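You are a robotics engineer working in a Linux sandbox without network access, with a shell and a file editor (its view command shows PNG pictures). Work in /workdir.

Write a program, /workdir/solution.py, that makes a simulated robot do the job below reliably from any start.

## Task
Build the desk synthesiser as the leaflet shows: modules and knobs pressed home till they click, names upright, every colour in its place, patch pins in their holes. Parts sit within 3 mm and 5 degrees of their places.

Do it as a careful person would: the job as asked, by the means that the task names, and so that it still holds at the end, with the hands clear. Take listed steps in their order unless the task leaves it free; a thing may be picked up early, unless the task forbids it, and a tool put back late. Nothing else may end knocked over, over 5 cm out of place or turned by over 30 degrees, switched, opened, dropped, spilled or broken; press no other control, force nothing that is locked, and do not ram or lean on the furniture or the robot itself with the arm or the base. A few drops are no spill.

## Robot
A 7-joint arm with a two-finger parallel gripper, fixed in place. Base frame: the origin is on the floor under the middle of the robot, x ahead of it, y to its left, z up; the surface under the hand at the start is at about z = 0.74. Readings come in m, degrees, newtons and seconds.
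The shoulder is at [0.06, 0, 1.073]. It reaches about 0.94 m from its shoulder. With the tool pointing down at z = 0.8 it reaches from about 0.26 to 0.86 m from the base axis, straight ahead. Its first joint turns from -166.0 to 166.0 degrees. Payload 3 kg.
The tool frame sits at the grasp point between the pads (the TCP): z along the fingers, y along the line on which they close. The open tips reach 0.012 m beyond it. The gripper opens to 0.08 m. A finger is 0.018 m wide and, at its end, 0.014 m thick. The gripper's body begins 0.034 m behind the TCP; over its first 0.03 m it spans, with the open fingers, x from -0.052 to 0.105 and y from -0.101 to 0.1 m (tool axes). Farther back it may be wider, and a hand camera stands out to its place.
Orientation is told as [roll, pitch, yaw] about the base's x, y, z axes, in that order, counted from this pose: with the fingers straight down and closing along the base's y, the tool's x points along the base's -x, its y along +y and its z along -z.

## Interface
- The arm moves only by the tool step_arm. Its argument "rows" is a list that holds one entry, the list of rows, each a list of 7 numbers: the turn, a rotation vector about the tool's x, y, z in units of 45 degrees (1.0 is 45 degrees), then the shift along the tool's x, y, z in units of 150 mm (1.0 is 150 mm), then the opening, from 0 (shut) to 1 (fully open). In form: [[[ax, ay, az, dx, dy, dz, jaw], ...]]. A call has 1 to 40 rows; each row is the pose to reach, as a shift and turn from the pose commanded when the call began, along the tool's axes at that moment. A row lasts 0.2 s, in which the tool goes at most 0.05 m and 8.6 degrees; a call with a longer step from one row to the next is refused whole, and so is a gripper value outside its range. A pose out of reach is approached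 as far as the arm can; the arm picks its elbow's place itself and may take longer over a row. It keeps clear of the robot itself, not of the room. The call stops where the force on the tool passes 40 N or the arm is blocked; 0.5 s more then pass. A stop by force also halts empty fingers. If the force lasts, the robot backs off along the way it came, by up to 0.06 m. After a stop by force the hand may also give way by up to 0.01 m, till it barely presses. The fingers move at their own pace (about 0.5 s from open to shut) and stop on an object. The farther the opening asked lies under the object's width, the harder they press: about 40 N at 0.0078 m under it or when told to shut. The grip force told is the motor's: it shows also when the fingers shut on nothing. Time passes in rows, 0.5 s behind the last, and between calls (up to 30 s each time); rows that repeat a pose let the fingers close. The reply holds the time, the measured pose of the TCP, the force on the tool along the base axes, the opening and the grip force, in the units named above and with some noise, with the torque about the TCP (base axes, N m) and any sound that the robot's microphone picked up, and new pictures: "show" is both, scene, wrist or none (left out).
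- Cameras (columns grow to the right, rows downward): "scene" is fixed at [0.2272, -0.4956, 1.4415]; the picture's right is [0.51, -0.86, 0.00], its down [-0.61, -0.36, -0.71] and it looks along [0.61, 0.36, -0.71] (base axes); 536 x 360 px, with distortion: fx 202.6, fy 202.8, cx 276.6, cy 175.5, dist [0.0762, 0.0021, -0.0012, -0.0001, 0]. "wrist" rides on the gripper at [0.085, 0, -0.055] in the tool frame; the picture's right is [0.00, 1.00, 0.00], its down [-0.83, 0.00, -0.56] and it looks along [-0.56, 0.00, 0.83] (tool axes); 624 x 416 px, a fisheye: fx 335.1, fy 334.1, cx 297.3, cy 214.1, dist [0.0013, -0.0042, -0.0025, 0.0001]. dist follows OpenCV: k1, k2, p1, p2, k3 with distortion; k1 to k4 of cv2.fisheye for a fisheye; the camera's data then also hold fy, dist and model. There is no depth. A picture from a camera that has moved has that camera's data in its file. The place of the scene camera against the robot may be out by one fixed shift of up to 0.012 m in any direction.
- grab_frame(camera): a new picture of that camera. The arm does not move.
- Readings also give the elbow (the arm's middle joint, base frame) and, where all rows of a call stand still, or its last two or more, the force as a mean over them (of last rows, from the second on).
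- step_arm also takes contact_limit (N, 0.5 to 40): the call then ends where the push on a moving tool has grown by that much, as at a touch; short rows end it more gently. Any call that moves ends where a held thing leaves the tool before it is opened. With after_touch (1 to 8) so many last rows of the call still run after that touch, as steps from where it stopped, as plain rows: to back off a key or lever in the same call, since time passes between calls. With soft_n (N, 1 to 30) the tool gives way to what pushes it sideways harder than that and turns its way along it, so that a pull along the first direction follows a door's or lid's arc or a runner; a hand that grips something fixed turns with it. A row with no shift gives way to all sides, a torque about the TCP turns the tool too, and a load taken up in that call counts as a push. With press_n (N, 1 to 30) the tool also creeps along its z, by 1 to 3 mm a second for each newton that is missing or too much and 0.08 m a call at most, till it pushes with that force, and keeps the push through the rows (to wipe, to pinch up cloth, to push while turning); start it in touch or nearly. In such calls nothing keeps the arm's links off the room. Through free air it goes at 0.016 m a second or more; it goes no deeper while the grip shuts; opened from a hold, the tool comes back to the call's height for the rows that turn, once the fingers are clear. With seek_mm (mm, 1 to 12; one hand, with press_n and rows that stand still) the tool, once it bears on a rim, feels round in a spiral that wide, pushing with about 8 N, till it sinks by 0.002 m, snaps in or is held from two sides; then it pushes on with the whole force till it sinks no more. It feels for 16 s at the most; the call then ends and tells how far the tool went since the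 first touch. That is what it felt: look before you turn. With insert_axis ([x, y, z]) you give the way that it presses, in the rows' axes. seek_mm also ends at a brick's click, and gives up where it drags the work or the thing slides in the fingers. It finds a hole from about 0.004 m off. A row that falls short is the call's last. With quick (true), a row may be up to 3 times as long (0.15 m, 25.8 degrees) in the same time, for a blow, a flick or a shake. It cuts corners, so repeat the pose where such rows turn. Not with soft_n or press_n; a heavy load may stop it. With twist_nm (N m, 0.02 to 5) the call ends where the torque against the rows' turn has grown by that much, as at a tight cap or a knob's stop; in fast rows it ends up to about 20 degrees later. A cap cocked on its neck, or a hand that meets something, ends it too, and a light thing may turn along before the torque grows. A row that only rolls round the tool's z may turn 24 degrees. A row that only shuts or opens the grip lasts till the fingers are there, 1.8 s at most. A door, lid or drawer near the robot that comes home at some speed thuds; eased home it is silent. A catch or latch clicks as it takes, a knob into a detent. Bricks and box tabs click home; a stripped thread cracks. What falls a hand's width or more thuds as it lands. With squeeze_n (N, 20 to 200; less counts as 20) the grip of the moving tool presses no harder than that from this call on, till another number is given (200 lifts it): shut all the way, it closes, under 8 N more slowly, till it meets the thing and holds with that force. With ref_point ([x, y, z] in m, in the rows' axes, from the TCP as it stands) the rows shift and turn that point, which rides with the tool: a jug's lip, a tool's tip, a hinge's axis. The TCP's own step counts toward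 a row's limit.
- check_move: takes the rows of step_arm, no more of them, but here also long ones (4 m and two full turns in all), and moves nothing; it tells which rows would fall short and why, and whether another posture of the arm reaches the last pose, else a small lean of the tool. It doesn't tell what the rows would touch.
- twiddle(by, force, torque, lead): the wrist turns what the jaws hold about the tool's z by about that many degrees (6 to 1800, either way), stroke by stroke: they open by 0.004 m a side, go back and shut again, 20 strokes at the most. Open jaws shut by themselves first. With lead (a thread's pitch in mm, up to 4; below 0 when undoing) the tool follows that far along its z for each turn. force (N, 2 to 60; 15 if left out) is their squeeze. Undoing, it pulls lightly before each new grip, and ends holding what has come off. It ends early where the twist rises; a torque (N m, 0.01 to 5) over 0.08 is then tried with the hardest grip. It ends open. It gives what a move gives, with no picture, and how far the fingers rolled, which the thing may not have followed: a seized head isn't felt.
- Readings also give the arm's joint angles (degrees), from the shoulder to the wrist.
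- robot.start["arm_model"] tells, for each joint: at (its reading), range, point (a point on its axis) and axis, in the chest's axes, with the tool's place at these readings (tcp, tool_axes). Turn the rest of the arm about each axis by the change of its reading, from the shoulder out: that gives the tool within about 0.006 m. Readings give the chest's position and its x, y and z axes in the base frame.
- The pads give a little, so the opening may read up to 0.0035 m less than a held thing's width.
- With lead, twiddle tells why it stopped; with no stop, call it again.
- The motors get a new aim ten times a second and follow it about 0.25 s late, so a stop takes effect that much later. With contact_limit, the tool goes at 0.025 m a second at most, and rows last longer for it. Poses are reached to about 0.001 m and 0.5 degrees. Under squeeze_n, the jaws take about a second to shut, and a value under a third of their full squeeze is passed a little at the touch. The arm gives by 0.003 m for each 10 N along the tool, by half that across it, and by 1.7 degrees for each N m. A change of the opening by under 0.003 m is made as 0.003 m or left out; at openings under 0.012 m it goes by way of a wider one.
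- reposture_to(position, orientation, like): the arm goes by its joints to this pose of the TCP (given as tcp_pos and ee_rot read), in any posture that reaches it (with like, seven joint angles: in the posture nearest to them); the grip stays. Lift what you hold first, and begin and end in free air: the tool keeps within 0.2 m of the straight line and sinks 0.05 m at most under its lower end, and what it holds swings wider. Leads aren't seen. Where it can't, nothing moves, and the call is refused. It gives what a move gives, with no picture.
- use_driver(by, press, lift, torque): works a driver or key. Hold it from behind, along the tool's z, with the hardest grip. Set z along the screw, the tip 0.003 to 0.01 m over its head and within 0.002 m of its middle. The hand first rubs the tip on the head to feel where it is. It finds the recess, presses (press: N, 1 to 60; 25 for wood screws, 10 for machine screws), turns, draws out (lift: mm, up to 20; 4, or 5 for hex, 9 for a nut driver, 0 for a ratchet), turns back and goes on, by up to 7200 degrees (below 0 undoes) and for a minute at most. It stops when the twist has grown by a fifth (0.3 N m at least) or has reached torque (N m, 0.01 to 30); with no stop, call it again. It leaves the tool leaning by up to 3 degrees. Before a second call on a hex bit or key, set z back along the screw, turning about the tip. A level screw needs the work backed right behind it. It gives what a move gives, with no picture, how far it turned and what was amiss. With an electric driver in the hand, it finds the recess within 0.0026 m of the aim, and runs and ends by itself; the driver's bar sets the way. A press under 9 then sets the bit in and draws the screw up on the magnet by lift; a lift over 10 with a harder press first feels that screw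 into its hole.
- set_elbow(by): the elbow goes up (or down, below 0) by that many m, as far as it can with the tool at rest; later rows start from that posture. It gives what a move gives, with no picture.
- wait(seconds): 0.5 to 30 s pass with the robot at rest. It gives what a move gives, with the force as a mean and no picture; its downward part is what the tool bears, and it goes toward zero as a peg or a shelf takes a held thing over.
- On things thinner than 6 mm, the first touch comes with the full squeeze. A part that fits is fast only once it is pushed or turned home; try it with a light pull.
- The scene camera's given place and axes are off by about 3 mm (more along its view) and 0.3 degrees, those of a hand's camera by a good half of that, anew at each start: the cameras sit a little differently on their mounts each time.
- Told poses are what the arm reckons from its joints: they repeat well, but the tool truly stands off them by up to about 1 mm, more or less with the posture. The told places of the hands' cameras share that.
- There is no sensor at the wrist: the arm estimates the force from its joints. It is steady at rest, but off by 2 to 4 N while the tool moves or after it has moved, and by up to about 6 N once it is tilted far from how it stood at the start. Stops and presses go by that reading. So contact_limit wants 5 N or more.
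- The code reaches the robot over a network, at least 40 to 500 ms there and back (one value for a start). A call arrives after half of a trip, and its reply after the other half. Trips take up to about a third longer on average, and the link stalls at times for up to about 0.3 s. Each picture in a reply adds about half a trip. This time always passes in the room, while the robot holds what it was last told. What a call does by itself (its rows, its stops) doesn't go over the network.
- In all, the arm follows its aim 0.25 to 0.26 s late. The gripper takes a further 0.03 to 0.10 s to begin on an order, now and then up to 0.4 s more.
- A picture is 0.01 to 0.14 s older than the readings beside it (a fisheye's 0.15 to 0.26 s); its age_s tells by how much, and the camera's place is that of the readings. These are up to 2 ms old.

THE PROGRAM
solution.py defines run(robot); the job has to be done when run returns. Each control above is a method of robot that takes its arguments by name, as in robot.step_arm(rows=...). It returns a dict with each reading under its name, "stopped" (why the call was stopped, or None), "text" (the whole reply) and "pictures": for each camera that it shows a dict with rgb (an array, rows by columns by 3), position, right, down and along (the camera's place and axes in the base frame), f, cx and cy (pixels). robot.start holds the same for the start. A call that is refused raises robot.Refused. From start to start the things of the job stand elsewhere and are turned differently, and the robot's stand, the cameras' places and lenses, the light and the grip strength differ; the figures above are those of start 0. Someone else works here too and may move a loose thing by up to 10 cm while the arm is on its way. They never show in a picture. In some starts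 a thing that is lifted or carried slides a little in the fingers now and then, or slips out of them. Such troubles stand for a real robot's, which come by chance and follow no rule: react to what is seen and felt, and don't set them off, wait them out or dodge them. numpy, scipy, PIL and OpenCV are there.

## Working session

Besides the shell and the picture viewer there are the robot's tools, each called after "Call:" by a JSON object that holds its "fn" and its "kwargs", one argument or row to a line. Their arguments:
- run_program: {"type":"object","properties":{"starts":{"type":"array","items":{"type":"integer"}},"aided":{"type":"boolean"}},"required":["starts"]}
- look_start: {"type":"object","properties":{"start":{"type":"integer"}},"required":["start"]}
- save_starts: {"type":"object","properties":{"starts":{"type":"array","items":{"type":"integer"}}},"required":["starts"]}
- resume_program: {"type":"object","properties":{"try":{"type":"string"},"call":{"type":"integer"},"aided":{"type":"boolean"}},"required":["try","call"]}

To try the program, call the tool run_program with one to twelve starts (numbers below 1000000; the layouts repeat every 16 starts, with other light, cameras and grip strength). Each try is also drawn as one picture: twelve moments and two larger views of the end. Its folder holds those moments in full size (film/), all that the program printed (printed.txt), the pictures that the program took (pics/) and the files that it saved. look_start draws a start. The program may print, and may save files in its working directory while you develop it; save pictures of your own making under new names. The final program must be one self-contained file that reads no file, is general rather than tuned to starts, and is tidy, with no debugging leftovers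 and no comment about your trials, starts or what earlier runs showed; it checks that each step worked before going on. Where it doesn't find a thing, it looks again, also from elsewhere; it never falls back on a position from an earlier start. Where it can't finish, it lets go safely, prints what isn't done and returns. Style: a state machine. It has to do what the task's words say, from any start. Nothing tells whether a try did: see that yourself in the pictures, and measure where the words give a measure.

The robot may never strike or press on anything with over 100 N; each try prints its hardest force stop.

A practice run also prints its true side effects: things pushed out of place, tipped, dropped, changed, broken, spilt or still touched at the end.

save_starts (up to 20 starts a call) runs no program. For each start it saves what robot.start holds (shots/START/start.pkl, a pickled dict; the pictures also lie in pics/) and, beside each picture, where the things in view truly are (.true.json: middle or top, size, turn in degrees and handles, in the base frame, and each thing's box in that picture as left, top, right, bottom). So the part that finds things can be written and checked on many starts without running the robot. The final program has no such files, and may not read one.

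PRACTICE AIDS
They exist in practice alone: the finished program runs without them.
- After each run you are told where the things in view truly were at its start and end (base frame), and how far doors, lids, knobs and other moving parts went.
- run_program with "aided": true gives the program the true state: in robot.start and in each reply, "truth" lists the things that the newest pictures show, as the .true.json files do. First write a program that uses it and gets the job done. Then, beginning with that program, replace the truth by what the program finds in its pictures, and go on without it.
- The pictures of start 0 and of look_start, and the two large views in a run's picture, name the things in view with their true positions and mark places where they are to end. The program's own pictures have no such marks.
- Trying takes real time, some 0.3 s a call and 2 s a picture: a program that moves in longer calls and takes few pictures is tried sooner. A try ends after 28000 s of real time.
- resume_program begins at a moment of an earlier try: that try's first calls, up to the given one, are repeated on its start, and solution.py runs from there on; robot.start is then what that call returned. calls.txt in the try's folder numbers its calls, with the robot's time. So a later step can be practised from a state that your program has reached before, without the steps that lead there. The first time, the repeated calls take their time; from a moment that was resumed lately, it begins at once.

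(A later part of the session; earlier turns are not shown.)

```bash
cd /workdir; cat src/40_room* src/45_plan*
```

```text
# ---------------------------------------------------------------------------------- the room

AREA = Frame(0.45, 0.10, DESK, 0.0)
AREA_HALF = np.array([0.70, 0.95])


def texture_agreement(views, greys, z, step):
    """For each cell of the area, how well the views agree on its texture at the height z, and how many."""
    x, y = plan_axes(AREA_HALF, step)
    total, squares, count = np.zeros((3, len(y), len(x)), np.float32)
    for view, grey in zip(views, greys):
        height = view.position[2] - DESK
        aim = (view.on_level(view.middle - (0, 30), DESK) + view.position)[:2] / 2 - AREA.row[:2]
        columns, rows = (np.flatnonzero(np.abs(axis - at) < 1.1 * height) for axis, at in zip((x, y), aim))
        if min(len(columns), len(rows)) < 9 or z > DESK + 0.65 * height:
            continue
        window = np.s_[rows[0]:rows[-1] + 1, columns[0]:columns[-1] + 1]
        pixels = view.project(lattice(AREA.y + y[rows], AREA.x + x[columns], z)[:, [1, 0, 2]])
        pixels = pixels.reshape(len(rows), len(columns), 2)
        plan = sample(grey, pixels)
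        plan -= cv2.blur(plan, (7, 7))
        seen = cv2.erode(sample(view.clear, pixels, cv2.INTER_NEAREST), np.ones((7, 7)))
        plan *= seen / np.sqrt(cv2.blur(plan * plan, (7, 7)) + 1e-5)
        total[window] += plan
        squares[window] += plan * plan
        count[window] += seen
    return cv2.blur((total ** 2 - squares) / (count * (count - 1) + 5), (7, 7)), count


def sweep_levels(views, step):
    """Stereo on level planes: for each cell, the best agreement, its number of views and its height."""
    greys = [cv2.GaussianBlur(view.log.mean(2), (0, 0), 0.35 * step * view.focal[0] / (view.position[2] - DESK))
             for view in views]
    best = [-np.inf]
    for z in DESK + np.append(np.arange(-0.06, 0.14, 0.005), np.arange(0.14, 0.32, 0.01)):
        agreement, count = texture_agreement(views, greys, z, step)
        best = np.where(agreement > best[0], [agreement, count, np.full(count.shape, z)], best)
    return best


def colour_spread(views, heights, step):
    """For each cell of the area, how far the views differ on its colour at these heights."""
    x, y = plan_axes(AREA_HALF, step)
    points = np.dstack([*np.meshgrid(AREA.x + x, AREA.y + y), heights])
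    total, squares, count = 0.0, 0.0, 1e-6
    for view in views:
        seen = view.sees(points)[..., None]
        colours = sample(view.log, view.project(points)) * seen
        total, squares, count = total + colours, squares + colours ** 2, count + seen
    return np.sqrt(np.abs(squares - total ** 2 / count) / np.maximum(count - 1, 1)).mean(-1)


def disc(cells):
    return cv2.getStructuringElement(cv2.MORPH_ELLIPSE, (2 * cells + 1,) * 2)


def cells_of(points, step):
    """Column and row, with fractions, of these points in a map of the area."""
    return (np.asarray(points)[..., :2] - AREA.row[:2] + step * np.round(AREA_HALF / step)) / step


def look_up(image, points, step):
    cells = np.clip(np.rint(cells_of(points, step)).astype(int), 0, np.array(image.shape[1::-1]) - 1)
    return image[cells[..., 1], cells[..., 0]]


def fill(image, corners, step, value):
    cv2.fillConvexPoly(image, np.rint(16 * cells_of(corners, step)).astype(np.int32), value, shift=4)


def box(frame, half, x=0.0, y=0.0):
    return spread(frame.row, np.array([(-1, -1), (1, -1), (1, 1), (-1, 1)]) * half + (x, y))


def slabs(part):
    """A part as flat tops: pairs of a height and an outline."""
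    frame, top = part.frame, part.centre[2]
    if part.kind == 'module':
        return [(top, box(frame, MODULE_HALF[::-1])), (top + TAB_HEIGHT, box(frame, TAB_HALF[::-1]))]
    pieces = [(0.0, RADIUS[part.kind], LENGTH[part.kind])]
    if part.kind == 'pin':
        pieces.append(((LENGTH['pin'] + TIP_LENGTH) / 2, TIP_RADIUS, TIP_LENGTH))
    rise, run = part.axis[2], np.linalg.norm(part.axis[:2])
    if part.standing:
        return [(top + rise * along + length / 2, part.centre + radius * heading(np.arange(0, 360, 22.5)))
                for along, radius, length in pieces]
    return [(top + rise * along + abs(rise) * length / 2 + radius,
             box(frame, (length / 2, radius), run * along)) for along, radius, length in pieces]


class Room:
    """What is known of the desk, the furniture round it and the things on it."""

    COARSE = 0.004

    def __init__(self):
        shape = [len(axis) for axis in plan_axes(AREA_HALF, self.COARSE)][::-1]
        self.desk = np.ones(shape, np.uint8)
        self.furniture = np.full(shape, DESK, np.float32)
        self.case = None
        self.tray = None
        self.loose = []
        self.fitted = []

    def chart(self, views):
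        """Finds the desk top and what stands higher round it."""
        agreement, witnesses, level = sweep_levels(views, self.COARSE)
        sure = agreement > 0.25
        bare, desk = (cv2.morphologyEx(np.uint8(sure & (level > DESK - 0.012) & (level < DESK + rise)),
                                       cv2.MORPH_OPEN, disc(2)) for rise in (0.012, 0.056))
        for _, corners in self.ground_tops():
            fill(bare, corners, self.COARSE, 1)
        labels, _ = ndimage.label(cv2.morphologyEx(desk | bare, cv2.MORPH_CLOSE, disc(12)))
        self.desk = np.uint8(ndimage.binary_fill_holes(labels == look_up(labels, self.case.at(), self.COARSE)))
        high = sure & (level > DESK + 0.02) & (colour_spread(views, level, self.COARSE) < 0.2)
        high &= (self.desk == 0) | (witnesses >= 5)
        labels, _ = ndimage.label(cv2.morphologyEx(np.uint8(high), cv2.MORPH_OPEN, disc(1)))
        high &= (labels > 0) & (np.bincount(labels.ravel())[labels] >= 40)
        heights = cv2.medianBlur(np.float32(np.where(high, level, DESK)), 3)
        heights = cv2.morphologyEx(heights, cv2.MORPH_CLOSE, disc(10))
        self.furniture = np.where(cv2.morphologyEx(bare, cv2.MORPH_CLOSE, disc(12)), np.float32(DESK), heights)
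        self.fill_out_tops()
        for part in self.loose:
            self.clear_round(part)

    def fill_out_tops(self):
        """Closes the notches in the flat tops beside the desk, whose plain stretches go unseen."""
        tall = self.furniture > DESK + 0.06
        labels, count = ndimage.label(cv2.dilate(np.uint8(tall), disc(20)))
        for label in range(1, count + 1):
            thing = tall & (labels == label)
            height = np.median(self.furniture[thing])
            top = cv2.morphologyEx(np.uint8(thing & (np.abs(self.furniture - height) < 0.012)), cv2.MORPH_OPEN, disc(1))
            if top.any():
                hull = cv2.fillConvexPoly(top, cv2.convexHull(cv2.findNonZero(top)), 1) > 0
                hull &= (self.desk == 0) | (self.desk[hull].mean() < 0.25)
                self.furniture[hull] = np.maximum(self.furniture[hull], height)

    def clear_round(self, part):
        """Takes a part off the chart, on which it would pass for furniture."""
        half = MODULE_HALF[::-1] + 0.045 if part.kind == 'module' else (0.02, 0.02)
        round_part = np.zeros_like(self.desk)
        fill(round_part, box(part.frame, half), self.COARSE, 1)
        self.furniture[(round_part > 0) & (self.furniture < part.centre[2] + 0.035)] = DESK

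    def on_desk(self, point, beyond):
        """Whether the point lies on the desk or no farther than this beyond it."""
        return bool(look_up(cv2.dilate(self.desk, disc(round(beyond / self.COARSE))), point, self.COARSE))

    def ground_tops(self):
        tops = []
        if self.case:
            tops += [(MODULE_PANEL, box(self.case, (0.116, CASE_HALF[1]), -0.052)),
                     (PATCH_PANEL, box(self.case, CASE_HALF))]
            tops += [(DESK + 0.044, box(self.case, (0.006, CASE_HALF[1] + 0.001), x)) for x in (-0.174, 0.174)]
        if self.tray:
            middle = TRAY_HALF - RIM_WIDTH / 2
            tops += [(BOARD, box(self.tray, TRAY_HALF)), (BLOCK, box(self.tray, BLOCK_HALF, 0, BLOCK_Y))]
            for side in (-1, 1):
                tops += [(RIM, box(self.tray, (RIM_WIDTH / 2, TRAY_HALF[1]), side * middle[0])),
                         (RIM, box(self.tray, (TRAY_HALF[0], RIM_WIDTH / 2), 0, side * middle[1]))]
        return tops

    def tops(self, without=None):
        parts = [part for part in self.loose if part is not without]
        parts += [seat.part(self.case) for seat in self.fitted]
        return self.ground_tops() + [slab for part in parts for slab in slabs(part)]

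    def ground_under(self, point):
        """The height of the desk, tray or case at this point."""
        return max([DESK] + [z for z, corners in self.ground_tops() if cv2.pointPolygonTest(
            np.float32(corners[:, :2]), (float(point[0]), float(point[1])), False) >= 0])

    def hole_at(self, point):
        """Whether the block or the patch panel has a hole under this point."""
        return any(np.linalg.norm(frame.local(point) - holes, axis=1).min() < 0.003
                   for frame, holes in ((self.tray, BLOCK_HOLES), (self.case, HOLES)))

    def block_homes(self, pin):
        """The pin as it would stand in each of the block's free holes."""
        homes = [replace(pin, centre=self.tray.at(*hole, BLOCK + LENGTH['pin'] / 2), axis=-UP) for hole in BLOCK_HOLES]
        return [home for home in homes if all(np.linalg.norm(home.centre - part.centre) > 0.025 for part in self.loose)]


def prism(corners, spans, step):
    """Points along a line in the tool's x and z, drawn out over these spans of its y."""
    corners = np.array(corners)
    edge = np.concatenate([np.linspace(a, b, 1 + math.ceil(np.linalg.norm(b - a) / step))
                           for a, b in zip(corners, corners[1:])])
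    across = np.concatenate([np.linspace(a, b, 1 + math.ceil(abs(b - a) / step)) for a, b in spans])
    return np.array([(x, y, z) for x, z in edge for y in across])


def finger_points(opening, width):
    """Points of the pads and of the fingers above them, all the way from opening in to width."""
    def both(inner, outer):
        return [(side * (width / 2 + inner), side * (opening / 2 + outer)) for side in (-1, 1)]

    pads = prism([(-0.009, -0.008), (-0.009, 0.012), (0.009, 0.012), (0.009, -0.008)], both(0.0, 0.014), 0.002)
    shanks = [prism([(-0.010, top), (-0.010, end), (0.010, end), (0.010, top)], both(0.004, outer), 0.004)
              for top, end, outer in ((-0.018, -0.011, 0.020), (-0.034, -0.018, 0.027))]
    return pads, np.concatenate(shanks)


def lowest_edges(axes):
    """For each turn of the tool, the way from the TCP to the middle of the fingertips' lowest edge."""
    return 0.012 * axes[:, :, 2] - 0.009 * np.sign(axes[:, 2, :1].round(1)) * axes[:, :, 0]


BODY = np.concatenate([
    prism([(-0.030, -0.075), (-0.020, -0.034), (0.020, -0.034), (0.030, -0.075)], [(-0.102, 0.102)], 0.008),
    prism([(-0.052, -0.083), (-0.052, -0.047), (-0.025, -0.047)], [(-0.014, 0.014)], 0.007),
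    prism([(0.030, -0.090), (0.080, -0.068), (0.097, -0.051), (0.116, -0.071)], [(-0.014, 0.014)], 0.007)])
FLANGE = np.concatenate([
    prism([(-0.030, -0.10), (0.030, -0.10)], [(-0.102, 0.102)], 0.015),
    prism([(-0.055, -0.19), (-0.055, -0.11), (0.055, -0.11), (0.055, -0.19)], [(-0.07, 0.07)], 0.02)])


class Relief:
    """A height map of the room, to tell how low the hand may go."""

    FINE = 0.001

    def __init__(self, room, without=None):
        size = [len(axis) for axis in plan_axes(AREA_HALF, self.FINE)]
        self.heights = cv2.resize(room.furniture, size, interpolation=cv2.INTER_NEAREST)
        for z, corners in sorted(room.tops(without), key=lambda top: top[0]):
            fill(self.heights, corners, self.FINE, float(z))
        self.desk = room.desk
        self.widened = {}

    def height(self, points, margin):
        """The highest thing within the margin of each point."""
        step = self.FINE if margin < 0.005 else Room.COARSE
        if margin not in self.widened:
            heights = self.heights if margin < 0.005 else cv2.dilate(self.heights, np.ones((5, 5)))[::4, ::4]
            self.widened[margin] = cv2.dilate(heights, disc(int(margin / step)))
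        return look_up(self.widened[margin], points, step)

    def floor(self, places, axes, points, margin):
        """For each tool pose, the height of the tool at which one of these points would touch."""
        lows = []
        for first in range(0, len(places), 200):
            offsets = points @ axes[first:first + 200].transpose(0, 2, 1)
            lows.append((self.height(places[first:first + 200, None] + offsets, margin) - offsets[..., 2]).max(1))
        return np.concatenate(lows)

    def lowest(self, places, axes, opening, width, margin):
        """The least height of the tool that keeps the hand clear, the pads by this margin."""
        pads, shanks = finger_points(opening, width)
        return np.max([self.floor(places, axes, pads, margin) + 0.0007,
                       self.floor(places, axes, shanks, 0.002) + 0.002,
                       self.floor(places, axes, BODY, 0.005) + 0.002,
                       self.floor(places, axes, FLANGE, 0.008) + 0.01], 0)

    def doubt(self, places, axes):
        """For each tool pose, the share of the hand that is low and neither over nor before the desk."""
        points = places[:, None] + np.concatenate([BODY[::7], FLANGE]) @ axes.transpose(0, 2, 1)
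        known = np.any([look_up(self.desk, outward * points, Room.COARSE) for outward in (1.0, 1.2, 1.5)], 0)
        return ((points[..., 2] < DESK + 0.16) & ~known).mean(1)

    def headroom(self, links):
        """For each posture's links, how far the wrist and the forearm stay over everything."""
        return (links[..., 2] - LINK_RADIUS - self.height(links, 0.048)).min(1)


# ---------------------------------------------------------------------------------- planning

TILTS = np.array([-32, -24, -16, -8, 0, 8, 16, 24, 32, 40, 45, 50], float)
TILT_RANGE = (-47.0, 59.0)
LEAST_HOLD = 0.15
SPARE_DEGREES = 7.0
PIN_SHORTFALL = 0.004


@dataclass(eq=False)
class Seat:
    """A place in the case's frame and the part that belongs there."""
    name: str
    kind: str
    colour: str
    x: float
    y: float
    base: 'Seat' = None
    tries: int = 0

    def part(self, case):
        """The part as it sits when it is home."""
        z = {'module': MODULE_PANEL, 'knob': MODULE_PANEL + 0.0024 + LENGTH['knob'] / 2,
             'pin': PATCH_PANEL + LENGTH['pin'] / 2}[self.kind]
        axis = heading(case.yaw + 90.0) if self.kind == 'module' else -UP
        return Part(self.kind, self.colour, case.at(self.x, self.y, z), axis, way_known=True)


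@dataclass
class Grasp:
    """A tool pose on a part, and the part's centre and axis in the tool's frame once it is held."""
    pose: Pose
    opening: float
    width: float
    centre: np.ndarray
    axis: np.ndarray
    value: float
    offset: np.ndarray = None

    @property
    def lean(self):
        """The tilt of the tool at which the part's axis points straight down."""
        return -math.degrees(math.atan2(self.axis[0], self.axis[2]))


def hold(part, places, axes, endwise):
    """How well the pads would cover the part, from 0 to 1, for each tool pose."""
    if part.kind == 'module':
        line_points = part.centre + np.linspace(0.002, TAB_HEIGHT, 14)[:, None] * UP
    else:
        line_points = part.centre + np.arange(0.0005 - LENGTH[part.kind] / 2, LENGTH[part.kind] / 2, 0.001)[:, None] * part.axis
    x, _, z = np.moveaxis((line_points - places[:, None]) @ axes, -1, 0)
    depth = np.minimum(0.009 - np.abs(x), np.minimum(0.012 - z, z + 0.008))
    if endwise:
        return 0.6 * ramp(depth.min(1), 0.0005, 0.005)
    return np.minimum(1.0, np.clip(depth, 0, 0.004).sum(1) / 0.048)


def grips(part, skew):
    """The ways to close on a part: yaws, width, middle of the grip, and whether end to end."""
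    along = float(bearing(part.axis))
    if part.kind == 'module':
        return [((along, along + 180), 2 * TAB_HALF[0], part.centre, False)]
    if part.standing:
        return [(np.arange(0, 360, 15), 2 * RADIUS[part.kind], part.centre, False)]
    tip = TIP_LENGTH if part.kind == 'pin' else 0.0
    yaws = along + skew + np.array([0.0, 180.0])
    return [(yaws, 2 * RADIUS[part.kind], part.centre, False),
            (yaws + 90.0, LENGTH[part.kind] + tip, part.centre + tip / 2 * part.axis, True)]


class Planner:
    """Chooses how to take a part and where to bring it, for one state of the room."""

    def __init__(self, kinematics, room, without=None):
        self.kinematics, self.room = kinematics, room
        self.relief = Relief(room, without)

    def comfort(self, places, yaws, tilts):
        """From 0 to 1 with the arm's ease in these poses, less for doubts; -inf where it can't."""
        joints, spare = self.kinematics.posture(places, yaws, tilts)
        headroom = self.relief.headroom(self.kinematics.links(joints))
        doubt = self.relief.doubt(places, tool_axes(yaws, tilts))
        ease = ramp(spare, 0, 20) - np.sqrt(ramp(doubt, 0, 0.3)) - ramp(headroom, 0.03, 0.005)
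        return np.where((spare > SPARE_DEGREES) & (headroom > 0.005), ease, -np.inf)

    def grasps(self, part, skew=0.0):
        """The workable grasps of a part; closing jaws square it by the skew."""
        found = []
        upright = part.standing or part.kind == 'module'
        for yaws, width, middle, endwise in grips(part, skew):
            squared = replace(part, axis=Rotation.from_euler('z', 0 if endwise else skew, degrees=True).apply(part.axis))
            shifts = np.arange(-0.016, 0.0161, 0.0016)
            yaw, tilt, shift = lattice(yaws, TILTS, shifts).T
            axes = tool_axes(yaw, tilt)
            places = middle + shift[:, None] * heading(yaw)
            tips = part.centre[2] + 0.003 if part.kind == 'module' else part.foot + (0.004 if upright else 0.0007)
            places[:, 2] = tips - 0.012 * axes[:, 2, 2] + 0.009 * np.abs(axes[:, 2, 0])
            ideal = hold(squared, places, axes, endwise).reshape(-1, len(shifts))
            keep = (ideal > np.maximum(LEAST_HOLD, 0.85 * upright * ideal.max(1, keepdims=True))).ravel()
            comfort = np.full(len(keep), -np.inf)
            comfort[keep] = self.comfort(places[keep], yaw[keep], tilt[keep])
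            yaw, tilt, axes, places, comfort = (a[np.isfinite(comfort)] for a in (yaw, tilt, axes, places, comfort))
            for play, bonus in ((0.010, 0.15), (0.005, 0.0)) if len(yaw) else ():
                opening = width + play + (0.0 if endwise else 0.00035 * abs(skew))
                tight, roomy = places.copy(), places.copy()
                for raised, margin in ((tight, 0.001), (roomy, 0.003)):
                    raised[:, 2] = np.maximum(raised[:, 2], self.relief.lowest(places, axes, opening, width, margin))
                firm, safe = (hold(squared, raised, axes, endwise) for raised in (tight, roomy))
                off_centre = np.linalg.norm(np.cross(middle - tight, axes[:, :, 2]), axis=1)
                value = (np.sqrt(firm) + np.sqrt(safe) + bonus + 0.5 * comfort - 0.003 * np.abs(tilt)
                         - upright * (10 * off_centre + 0.01 * np.abs(tilt)) - 0.02 * abs(skew))
                found += [Grasp(Pose(tight[i], yaw[i], tilt[i]), opening, width, (part.centre - tight[i]) @ axes[i],
                                squared.axis @ axes[i], value[i]) for i in np.flatnonzero(firm > LEAST_HOLD)]
        return found

    def fitting(self, grasp, home):
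        """The best tool pose that has the held part at its home, and its worth, -inf for none."""
        if home.kind == 'module':
            turn = bearing(home.axis) - bearing(grasp.pose.axes @ grasp.axis)
            yaws, tilt = np.array([grasp.pose.yaw + turn]), grasp.pose.tilt
        elif abs(grasp.axis[1]) < 0.2 and TILT_RANGE[0] <= grasp.lean <= TILT_RANGE[1]:
            yaws, tilt = self.room.case.yaw + np.arange(0.0, 360.0, 15.0), grasp.lean
        else:
            return None, -np.inf
        tilts = np.full(len(yaws), tilt)
        axes = tool_axes(yaws, tilts)
        places = home.centre - axes @ grasp.centre
        tight, roomy = (places[:, 2] - self.relief.lowest(places, axes, grasp.width + play, grasp.width, margin)
                        for play, margin in ((0.005, 0.002), (0.008, 0.004)))
        allowed = PIN_SHORTFALL if home.kind == 'pin' else 0.0
        places[:, 2] -= np.clip(tight, -allowed, 0.0)
        worth = 0.5 * self.comfort(places, yaws, tilts) + 0.5 * ramp(roomy, -0.006, 0.002)
        worth = np.where(tight >= -allowed, worth - 0.0002 * np.abs(wrap(yaws - grasp.pose.yaw)), -np.inf)
        best = worth.argmax()
        return Pose(places[best], yaws[best], tilt), worth[best]

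    def direct(self, grasps, home):
        """The best grasp with which the part can go straight home, and the tool's pose there."""
        best, best_value, worths = (None, None), -np.inf, {}
        for grasp in grasps:
            hang = (round(grasp.pose.yaw) if home.kind == 'module' else 0, round(grasp.lean),
                    *np.round(grasp.centre / 0.001))
            if grasp.value + worths.get(hang, 1.0) > best_value:
                pose, worths[hang] = self.fitting(grasp, home)
                if grasp.value + worths[hang] > best_value:
                    best, best_value = (grasp, pose), grasp.value + worths[hang]
        return best

    def touching(self, point, yaw):
        """The easiest tool pose near this yaw that has the shut fingertips on the point."""
        turns, tilts = lattice(np.arange(-180.0, 180.0, 30.0), (0.0, -16.0, 16.0)).T
        places = point - lowest_edges(tool_axes(yaw + turns, tilts))
        best = (self.comfort(places, yaw + turns, tilts) - 0.02 * np.abs(tilts) - 0.001 * np.abs(turns)).argmax()
        return Pose(places[best], yaw + turns[best], tilts[best])

    def spots(self):
        """Free level places on the tray and on the desk beside it, the roomiest first."""
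        room = self.room
        flat = lattice(np.arange(-0.06, 0.25, 0.02), np.arange(-0.12, 0.03, 0.02))
        flat[:, 0] *= np.sign(room.tray.local(room.case.at())[0])
        points = spread(room.tray.row, flat)
        points[:, 2] = [room.ground_under(point) for point in points]
        inland = look_up(cv2.erode(room.desk, disc(12)), points, Room.COARSE) > 0
        points = points[inland & (points[:, 2] < RIM) & (self.relief.height(points, 0.028) < points[:, 2] + 0.001)]
        space = sum(self.relief.height(points, margin) < points[:, 2] + 0.004 for margin in (0.04, 0.06, 0.075))
        reach = np.abs(self.kinematics.radius(points) - 0.55)
        return points[np.argsort(-space - 1.5 * (points[:, 2] > DESK) + 10 * reach)]

    def resting(self, grasp, part):
        """The best tool pose in which to put the held part down for a better grasp; or None.

        Gives the pose, the part as it will lie, and the cost of what is then still to do.
        """
        tilts = np.arange(-34.0, 51.0, 2.0)
        rises = np.degrees(np.arcsin(np.clip((tool_axes(0.0, tilts) @ grasp.axis)[:, 2], -1, 1)))
        attitudes = [(0.0, 0.5, 28.0), (90.0, 2.0, 3.0)] + [(-90.0, 0.0, 5.0)] * (part.kind == 'knob')
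        costs = np.array([np.where(np.abs(rises - rise) <= slack, cost + np.abs(rises - rise) / 40, np.inf)
                          for rise, cost, slack in attitudes]) + np.abs(tilts) / 400
        attitude, index = np.unravel_index(costs.argmin(), costs.shape)
        spots = self.spots()[:12]
        if not np.isfinite(costs.min()) or not len(spots):
            return None
        rise, below = attitudes[attitude][0], depth_below(part.kind, math.sin(math.radians(rises[index])))
        which, yaws = lattice(np.arange(len(spots)), np.arange(0.0, 360.0, 20.0)).T
        ground, tilts = spots[which.astype(int)], np.full(len(yaws), tilts[index])
        axes = tool_axes(yaws, tilts)
        places = ground + (below + 0.0007) * UP - axes @ grasp.centre
        fall = np.maximum(0, self.relief.lowest(places, axes, grasp.width + 0.008, grasp.width, 0.003) - places[:, 2])
        places[:, 2] += fall
        worth = np.where(fall < 0.006, 0.5 * self.comfort(places, yaws, tilts) - 100 * fall - 0.03 * which, -np.inf)
        directions = heading(bearing(axes @ grasp.axis), rise)
        centres = ground + (RADIUS[part.kind] if rise == 0 else LENGTH[part.kind] / 2) * UP
        if rise == 0:
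            next_yaws, next_tilts = bearing(directions) + 180.0, np.full(len(yaws), 50.0)
            next_places = ground + 0.0165 * UP - 0.005 * directions
            blocked = np.max([self.relief.lowest(next_places, tool_axes(next_yaws + turn, next_tilts), 0.03, 0.012, 0.004)
                              for turn in (-8, 8)], 0) - next_places[:, 2]
            worth += np.maximum(self.comfort(next_places, next_yaws, next_tilts), -3) - 100 * np.maximum(blocked, 0)
        best = worth.argmax()
        if not np.isfinite(worth[best]):
            return None
        lying = replace(part, centre=centres[best], axis=directions[best])
        return Pose(places[best], yaws[best], tilts[best]), lying, costs.min()

    def indirect(self, grasps, part):
        """The best of these grasps with which the part can be put down elsewhere; or None."""
        best, best_value, tried = None, -np.inf, {}
        for grasp in grasps:
            if grasp.value <= best_value or len(tried) >= 12:
                break
            hang = (round(grasp.lean / 4), round(grasp.axis[1]))
            if hang not in tried:
                tried[hang] = self.resting(grasp, part)
            if tried[hang] and grasp.value - tried[hang][2] > best_value:
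                best, best_value = grasp, grasp.value - tried[hang][2]
        return best

    def rolling(self, part):
        """A pose of the shut fingertips on a lying part, and the shift that rolls it into the open."""
        along, crown = float(bearing(part.axis)), part.centre + RADIUS[part.kind] * UP
        way, yaws, tilts, behind = lattice((-90.0, 90.0), (along, along + 180.0), TILTS[np.abs(TILTS) < 35],
                                           np.arange(0.004, 0.0201, 0.002)).T
        sides, axes = heading(along + way), tool_axes(yaws, tilts)
        steps = np.arange(0.0, 0.04, 0.002)
        ahead = part.centre + (RADIUS[part.kind] + steps)[:, None] * sides[:, None]
        open_way = np.cumprod(self.relief.height(ahead, 0.004) < part.foot + 0.005, 1).sum(1) * 0.002
        rolled = np.minimum(behind - 0.002, open_way)
        places, shifts = crown + (0.014 - behind)[:, None] * sides - lowest_edges(axes), 2 * rolled[:, None] * sides
        clear = np.all([self.relief.lowest(places + share * shifts, axes, 0.0, 0.0, 0.001) < places[:, 2]
                        for share in (0.0, 0.5, 1.0)], 0)
        worth = 100 * rolled + 50 * open_way + 0.5 * self.comfort(places, yaws, tilts) - 0.01 * np.abs(tilts)
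        worth[~clear | (rolled < 0.002)] = -np.inf
        best = worth.argmax()
        return (Pose(places[best], yaws[best], tilts[best]), shifts[best]) if np.isfinite(worth[best]) else None
```

```bash
cd /workdir; cat src/48_hand*
```

```text
# ------------------------------------------------------------------- travelling and looking

LEAST_QUALITY = {'cream': 0.42, 'black': 0.48, 'red': 0.45, 'yellow': 0.45, 'green': 0.45}
LEAST_MODULE_QUALITY = 0.58
BORE_DARKNESS = 0.13
BROADSIDE = np.array([90, -90, 60, -60, 120, -120, 0, 180])


class Pilot:
    """Takes the hand through the room, clear of all that is known to be there."""

    def __init__(self, arm, room):
        self.arm, self.room, self.kinematics = arm, room, arm.kinematics

    def travel(self, goal, load=None, show='none'):
        """Goes to a pose, by feel where the room is uncharted; load outlines a held thing in the tool's frame."""
        relief = Relief(self.room)
        path = self.route(goal, relief, load)
        if path is None:
            self.unwind(goal)
            path = self.route(goal, relief, load)
        if path is None:
            raise Hindered('there is no way there')
        path.append(path[-1])
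        doubts = relief.doubt(np.array([pose.place for pose in path]), np.array([pose.axes for pose in path]))
        for doubtful, stretch in itertools.groupby(range(len(path)), lambda row: doubts[row] > 0):
            poses = [path[row] for row in stretch]
            care = {'contact_limit': 12.0} if doubtful else {}
            if not self.arm.run(poses, show if poses[-1] is path[-1] else 'none', **care):
                raise Hindered('the hand was stopped on its way')

    def unwind(self, goal):
        """Draws the hand up and in, and there takes a posture that suits the goal."""
        start = self.arm.pose
        if start.place[2] < DESK + 0.26:
            self.arm.go(start.at_height(DESK + 0.26))
        place = self.kinematics.shoulder + 0.5 * heading(self.kinematics.azimuth(start.place))
        turn = self.kinematics.azimuth(place) - self.kinematics.azimuth(goal.place)
        self.arm.reposture(Pose(place, goal.yaw + turn, goal.tilt / 2).at_height(DESK + 0.32))

    def route(self, goal, relief, load):
        """Poses to the goal that the arm can follow, with the turn made where it is able to."""
        start, kinematics = self.arm.pose, self.kinematics
        swing = (kinematics.azimuth(goal.place) - kinematics.azimuth(start.place)
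                 - math.degrees(kinematics.posture_for(goal)[6] - self.arm.joints[6]))
        goal = replace(goal, yaw=start.yaw + swing + wrap(goal.yaw - start.yaw - swing))
        middle = (start.place + goal.place) / 2
        inward = middle + (0.55 - kinematics.radius(middle)) * heading(kinematics.azimuth(middle))
        for via in (None, goal.place, start.place, middle, inward):
            turning = [] if via is None else [replace(start, place=via), replace(goal, place=via)]
            corners = [start, *turning, goal]
            level = [start] + [pose for a, b in zip(corners, corners[1:]) for pose in line(a, b, 0.04)]
            cruise = self.lifted(level, relief, load)
            path = cruise[1:]
            if cruise[0].place[2] > start.place[2]:
                path = line(start, cruise[0], 0.025) + path
            if cruise[-1].place[2] > goal.place[2] + 0.001:
                path += cruise[-1:] + line(cruise[-1], goal, 0.025)
            postures = kinematics.follow(self.arm.joints, path)
            if postures is not None and self.arm_clear(postures, goal, relief):
                return path
        return None

    def arm_clear(self, postures, goal, relief):
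        """Whether the arm keeps clear on its way, and at the goal has the room that was planned."""
        postures = np.vstack([postures, self.kinematics.posture_for(goal)])
        *way, arrived, planned = relief.headroom(self.kinematics.links(postures))
        return min(way) >= min(0.008, way[0] - 0.002) and arrived > min(0.045, planned - 0.008)

    def lifted(self, poses, relief, load):
        """The poses raised so that the hand and its load pass over everything."""
        places, axes = np.array([pose.place for pose in poses]), np.array([pose.axes for pose in poses])
        points = np.concatenate([*(part[::5] for part in finger_points(self.arm.opening, self.arm.opening)),
                                 np.zeros((0, 3)) if load is None else load])
        needed = np.max([relief.floor(places, axes, points, 0.02) + 0.012,
                         DESK + 0.045 - (points @ axes.transpose(0, 2, 1))[..., 2].min(1),
                         relief.floor(places, axes, np.concatenate([BODY[::2], FLANGE]), 0.02) + 0.012], 0)
        apart = np.abs(np.subtract.outer(*[np.arange(len(poses))] * 2))
        heights = np.maximum(places[:, 2], (needed - 0.012 * np.maximum(apart - 1, 0)).max(1))
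        return [pose.at_height(z) for pose, z in zip(poses, heights)]


def sighting(target, yaw, tilt, distance):
    """The tool's place that has the target in the middle of the picture, at this distance."""
    return target - tool_axes(yaw, tilt) @ (CAMERA + distance * SIGHT)


def nearest(views, point, count):
    """So many of the views that show the point and its surroundings, the nearest first."""
    showing = [view for view in views if view.sees(point + 0.013 * heading(np.arange(0, 360, 60))).all()]
    return sorted(showing, key=lambda view: np.linalg.norm(view.position - point))[:count]


class Eyes:
    """Takes pictures with the hand camera and keeps the room's list of loose parts."""

    def __init__(self, pilot):
        self.pilot, self.arm, self.room, self.kinematics = pilot, pilot.arm, pilot.room, pilot.kinematics
        self.mount = np.zeros(6)
        self.white = None

    def adjust(self, views):
        for view in views:
            view.correct(self.mount)
            if self.white is not None:
                view.balance(self.white)
        return views

    def picture_from(self, pose, tidy=True):
        """A picture from this pose; with tidy, an elbow that has wandered is set up again first."""
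        self.arm.opening = FULL_OPENING
        self.pilot.travel(pose, show='wrist')
        drift = np.abs(self.arm.joints - self.kinematics.posture_for(pose)).max()
        if tidy and drift > 0.5 and pose.place[2] > DESK + 0.13:
            self.arm.reposture(pose)
            self.arm.rest(show='wrist')
        return self.adjust([View(self.arm.reply['pictures']['wrist'], self.arm.width)])[0]

    def look(self, target, distance, sides=(0.0,), yaws=None, tilt=27.0):
        """Pictures of the target, stepping aside by these lengths; yaws come in order of liking."""
        kinematics, planner = self.kinematics, Planner(self.kinematics, self.room)
        if yaws is None:
            yaws = self.arm.pose.yaw + np.arange(0.0, 360.0, 30.0)
            yaws = yaws[np.argsort(np.abs(kinematics.roll(target, yaws) - math.degrees(self.arm.joints[6])))]
        yaw, side = lattice(yaws, sides).T
        axes, tilts = tool_axes(yaw, tilt), np.full(len(yaw), tilt)
        for back in np.arange(0.0, 0.3, 0.05):
            places = sighting(target - back * heading(kinematics.azimuth(target)), yaw, tilt, distance)
            places += side[:, None] * axes[:, :, 1]
            rise = np.maximum(0, planner.relief.lowest(places, axes, FULL_OPENING, FULL_OPENING, 0.02) + 0.03 - places[:, 2])
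            places[:, 2] += rise
            worth = (planner.comfort(places, yaw, tilts) - 15 * rise).reshape(len(yaws), -1).min(1)
            if np.isfinite(worth).any():
                first = len(sides) * (worth - 0.04 * np.arange(len(yaws))).argmax()
                return [self.picture_from(Pose(places[first + k], yaw[first], tilt), k == 0) for k in range(len(sides))]
        raise Hindered('there is no place to look from')

    def look_at_case(self, sides=(0.0,)):
        """Pictures of the whole case, from which its pose is brought up to date."""
        case = self.room.case
        views = self.look(case.at(0.02, 0.0), 0.25, sides, case.yaw + BROADSIDE)
        fitted = fit_case(views, case, 0.005)
        if fitted is None:
            modules = sum(seat.kind == 'module' for seat in self.room.fitted)
            _, rough = search(views, lambda step: draw_case(step, modules), PATCH_PANEL)[0]
            fitted = fit_case(views, rough, 0.009)
        if fitted is not None:
            self.room.case = fit_case(views, fitted, 0.002) or fitted
        return views if fitted else None

    def note(self, found, stale):
        """Takes the found parts into the list, in place of the stale ones and of their doubles."""
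        known = self.room.loose
        taken = [seat.part(self.room.case) for seat in self.room.fitted]
        self.room.loose = [part for part in known if part not in stale]
        for part in sorted(found, key=lambda part: -part.quality):
            if any(part.overlaps(other) for other in taken):
                continue
            taken.append(part)
            part.failures = max([old.failures for old in known if part.overlaps(old)], default=0)
            self.room.loose = [old for old in self.room.loose if not part.overlaps(old)] + [part]
            self.room.clear_round(part)

    def find_modules(self, views, colours, frame=None, reach=1.0):
        """Lists the loose modules of these colours that the views show within reach of the frame."""
        frame, found = frame or self.room.case, []
        for colour in colours:
            seeds = []
            for _, seed in module_seeds(views, colour):
                if (self.room.on_desk(seed.at(), 0.04) and frame.covers(seed.at(), reach) and len(seeds) < 4
                        and all(np.linalg.norm(seed.at() - other.at()) > 0.03 for other in seeds)
                        and not self.room.case.covers(seed.at(), CASE_HALF)):
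                    seeds.append(seed)
            for seed in seeds:
                near = nearest(views, seed.at(), 3)
                if len(near) >= 2:
                    quality, panel = fit_module(near, seed, colour, 0.006, rise=0.004)
                    lead = name_lead(near, panel)
                    if quality > LEAST_MODULE_QUALITY and 0.023 < panel.z - DESK < 0.04:
                        found.append(Part('module', colour, panel.at(), heading(panel.yaw + math.copysign(90, lead)),
                                          quality, way_known=abs(lead) > 0.3))
        self.note(found, [part for part in self.room.loose if part.kind == 'module' and frame.covers(part.centre, 0.05)])

    def find_small_parts(self, views, frame, reach):
        """Lists the loose knobs and pins within reach of the frame, and drops those gone from its middle."""
        found = []
        for colour, seed in part_seeds(views, frame, np.array([reach, reach]) + 0.02):
            near = nearest(views, seed, 3)
            if len(near) >= 2 and frame.covers(seed, reach) and self.room.on_desk(seed, 0.02):
                part = fit_part(near, colour, seed, self.room.ground_under(seed))
                least = LEAST_QUALITY[colour] + 0.1 * self.room.case.covers(part.centre, CASE_HALF)
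                if part.quality > least and self.settle(part, views):
                    found.append(part)
        self.note(found, [part for part in self.room.loose if part.kind != 'module'
                          and frame.covers(part.centre, 0.05) and len(nearest(views, part.centre, 2)) == 2])

    def settle(self, part, views):
        """Sets a part on what lies under it and tells its ends apart; whether it rests there at all."""
        ground = self.room.ground_under(part.centre)
        beside = part.centre + np.outer(np.linspace(-0.024, 0.024, 17), part.axis)
        level = all(self.room.ground_under(point) == ground for point in beside)
        if abs(part.axis[2]) < (0.2 if level else 0.06):
            part.axis = heading(bearing(part.axis))
        gap = part.foot - ground
        if gap < (0.006 if level else 0.002) and (part.standing or abs(part.axis[2]) < 0.1):
            toward = np.mean([unit(view.position - part.centre) for view in nearest(views, part.centre, 3) or views], 0)
            part.centre = part.centre - gap * toward / toward[2]
        if part.standing:
            part.axis = UP if part.kind == 'pin' and not self.room.hole_at(part.centre) else -UP
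        elif part.kind == 'pin':
            part.axis = part.axis * math.copysign(1, tip_lead(nearest(views, part.centre, 3) or views, part))
        part.way_known = part.kind == 'pin'
        return -0.006 < gap < (0.004 if part.standing else 0.012)

    def find_bore(self, knob, views):
        """Points the knob's axis at its bored end, looking along it if it lies on its side."""
        if not knob.standing:
            yaws = bearing(knob.axis) + np.array([0, 180, 20, -20, 160, -160, 40, -40, 140, -140])
            views = self.look(knob.centre, 0.17, yaws=yaws, tilt=-8.0)
        for end in (1, -1):
            darkness = [value for value in (bore_darkness(view, knob, end) for view in views) if value is not None]
            if darkness:
                knob.axis = knob.axis * (end if np.mean(darkness) > BORE_DARKNESS else -end)
                knob.way_known = True
                return

    def in_place(self, views, home):
        """Whether the views show the part at its home."""
        if home.kind == 'module':
            panel = replace(home.frame, yaw=home.frame.yaw - 90.0)
            quality, seen = fit_module(views, panel, home.colour, 0.001)
            return quality > 0.5 and np.linalg.norm(seen.at() - panel.at()) < 0.003
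        crown = home.centre + LENGTH[home.kind] / 2 * UP + 0.0045 * heading(np.arange(0, 360, 45))
        return tint_score(views, crown, home.colour) > 0.3
```

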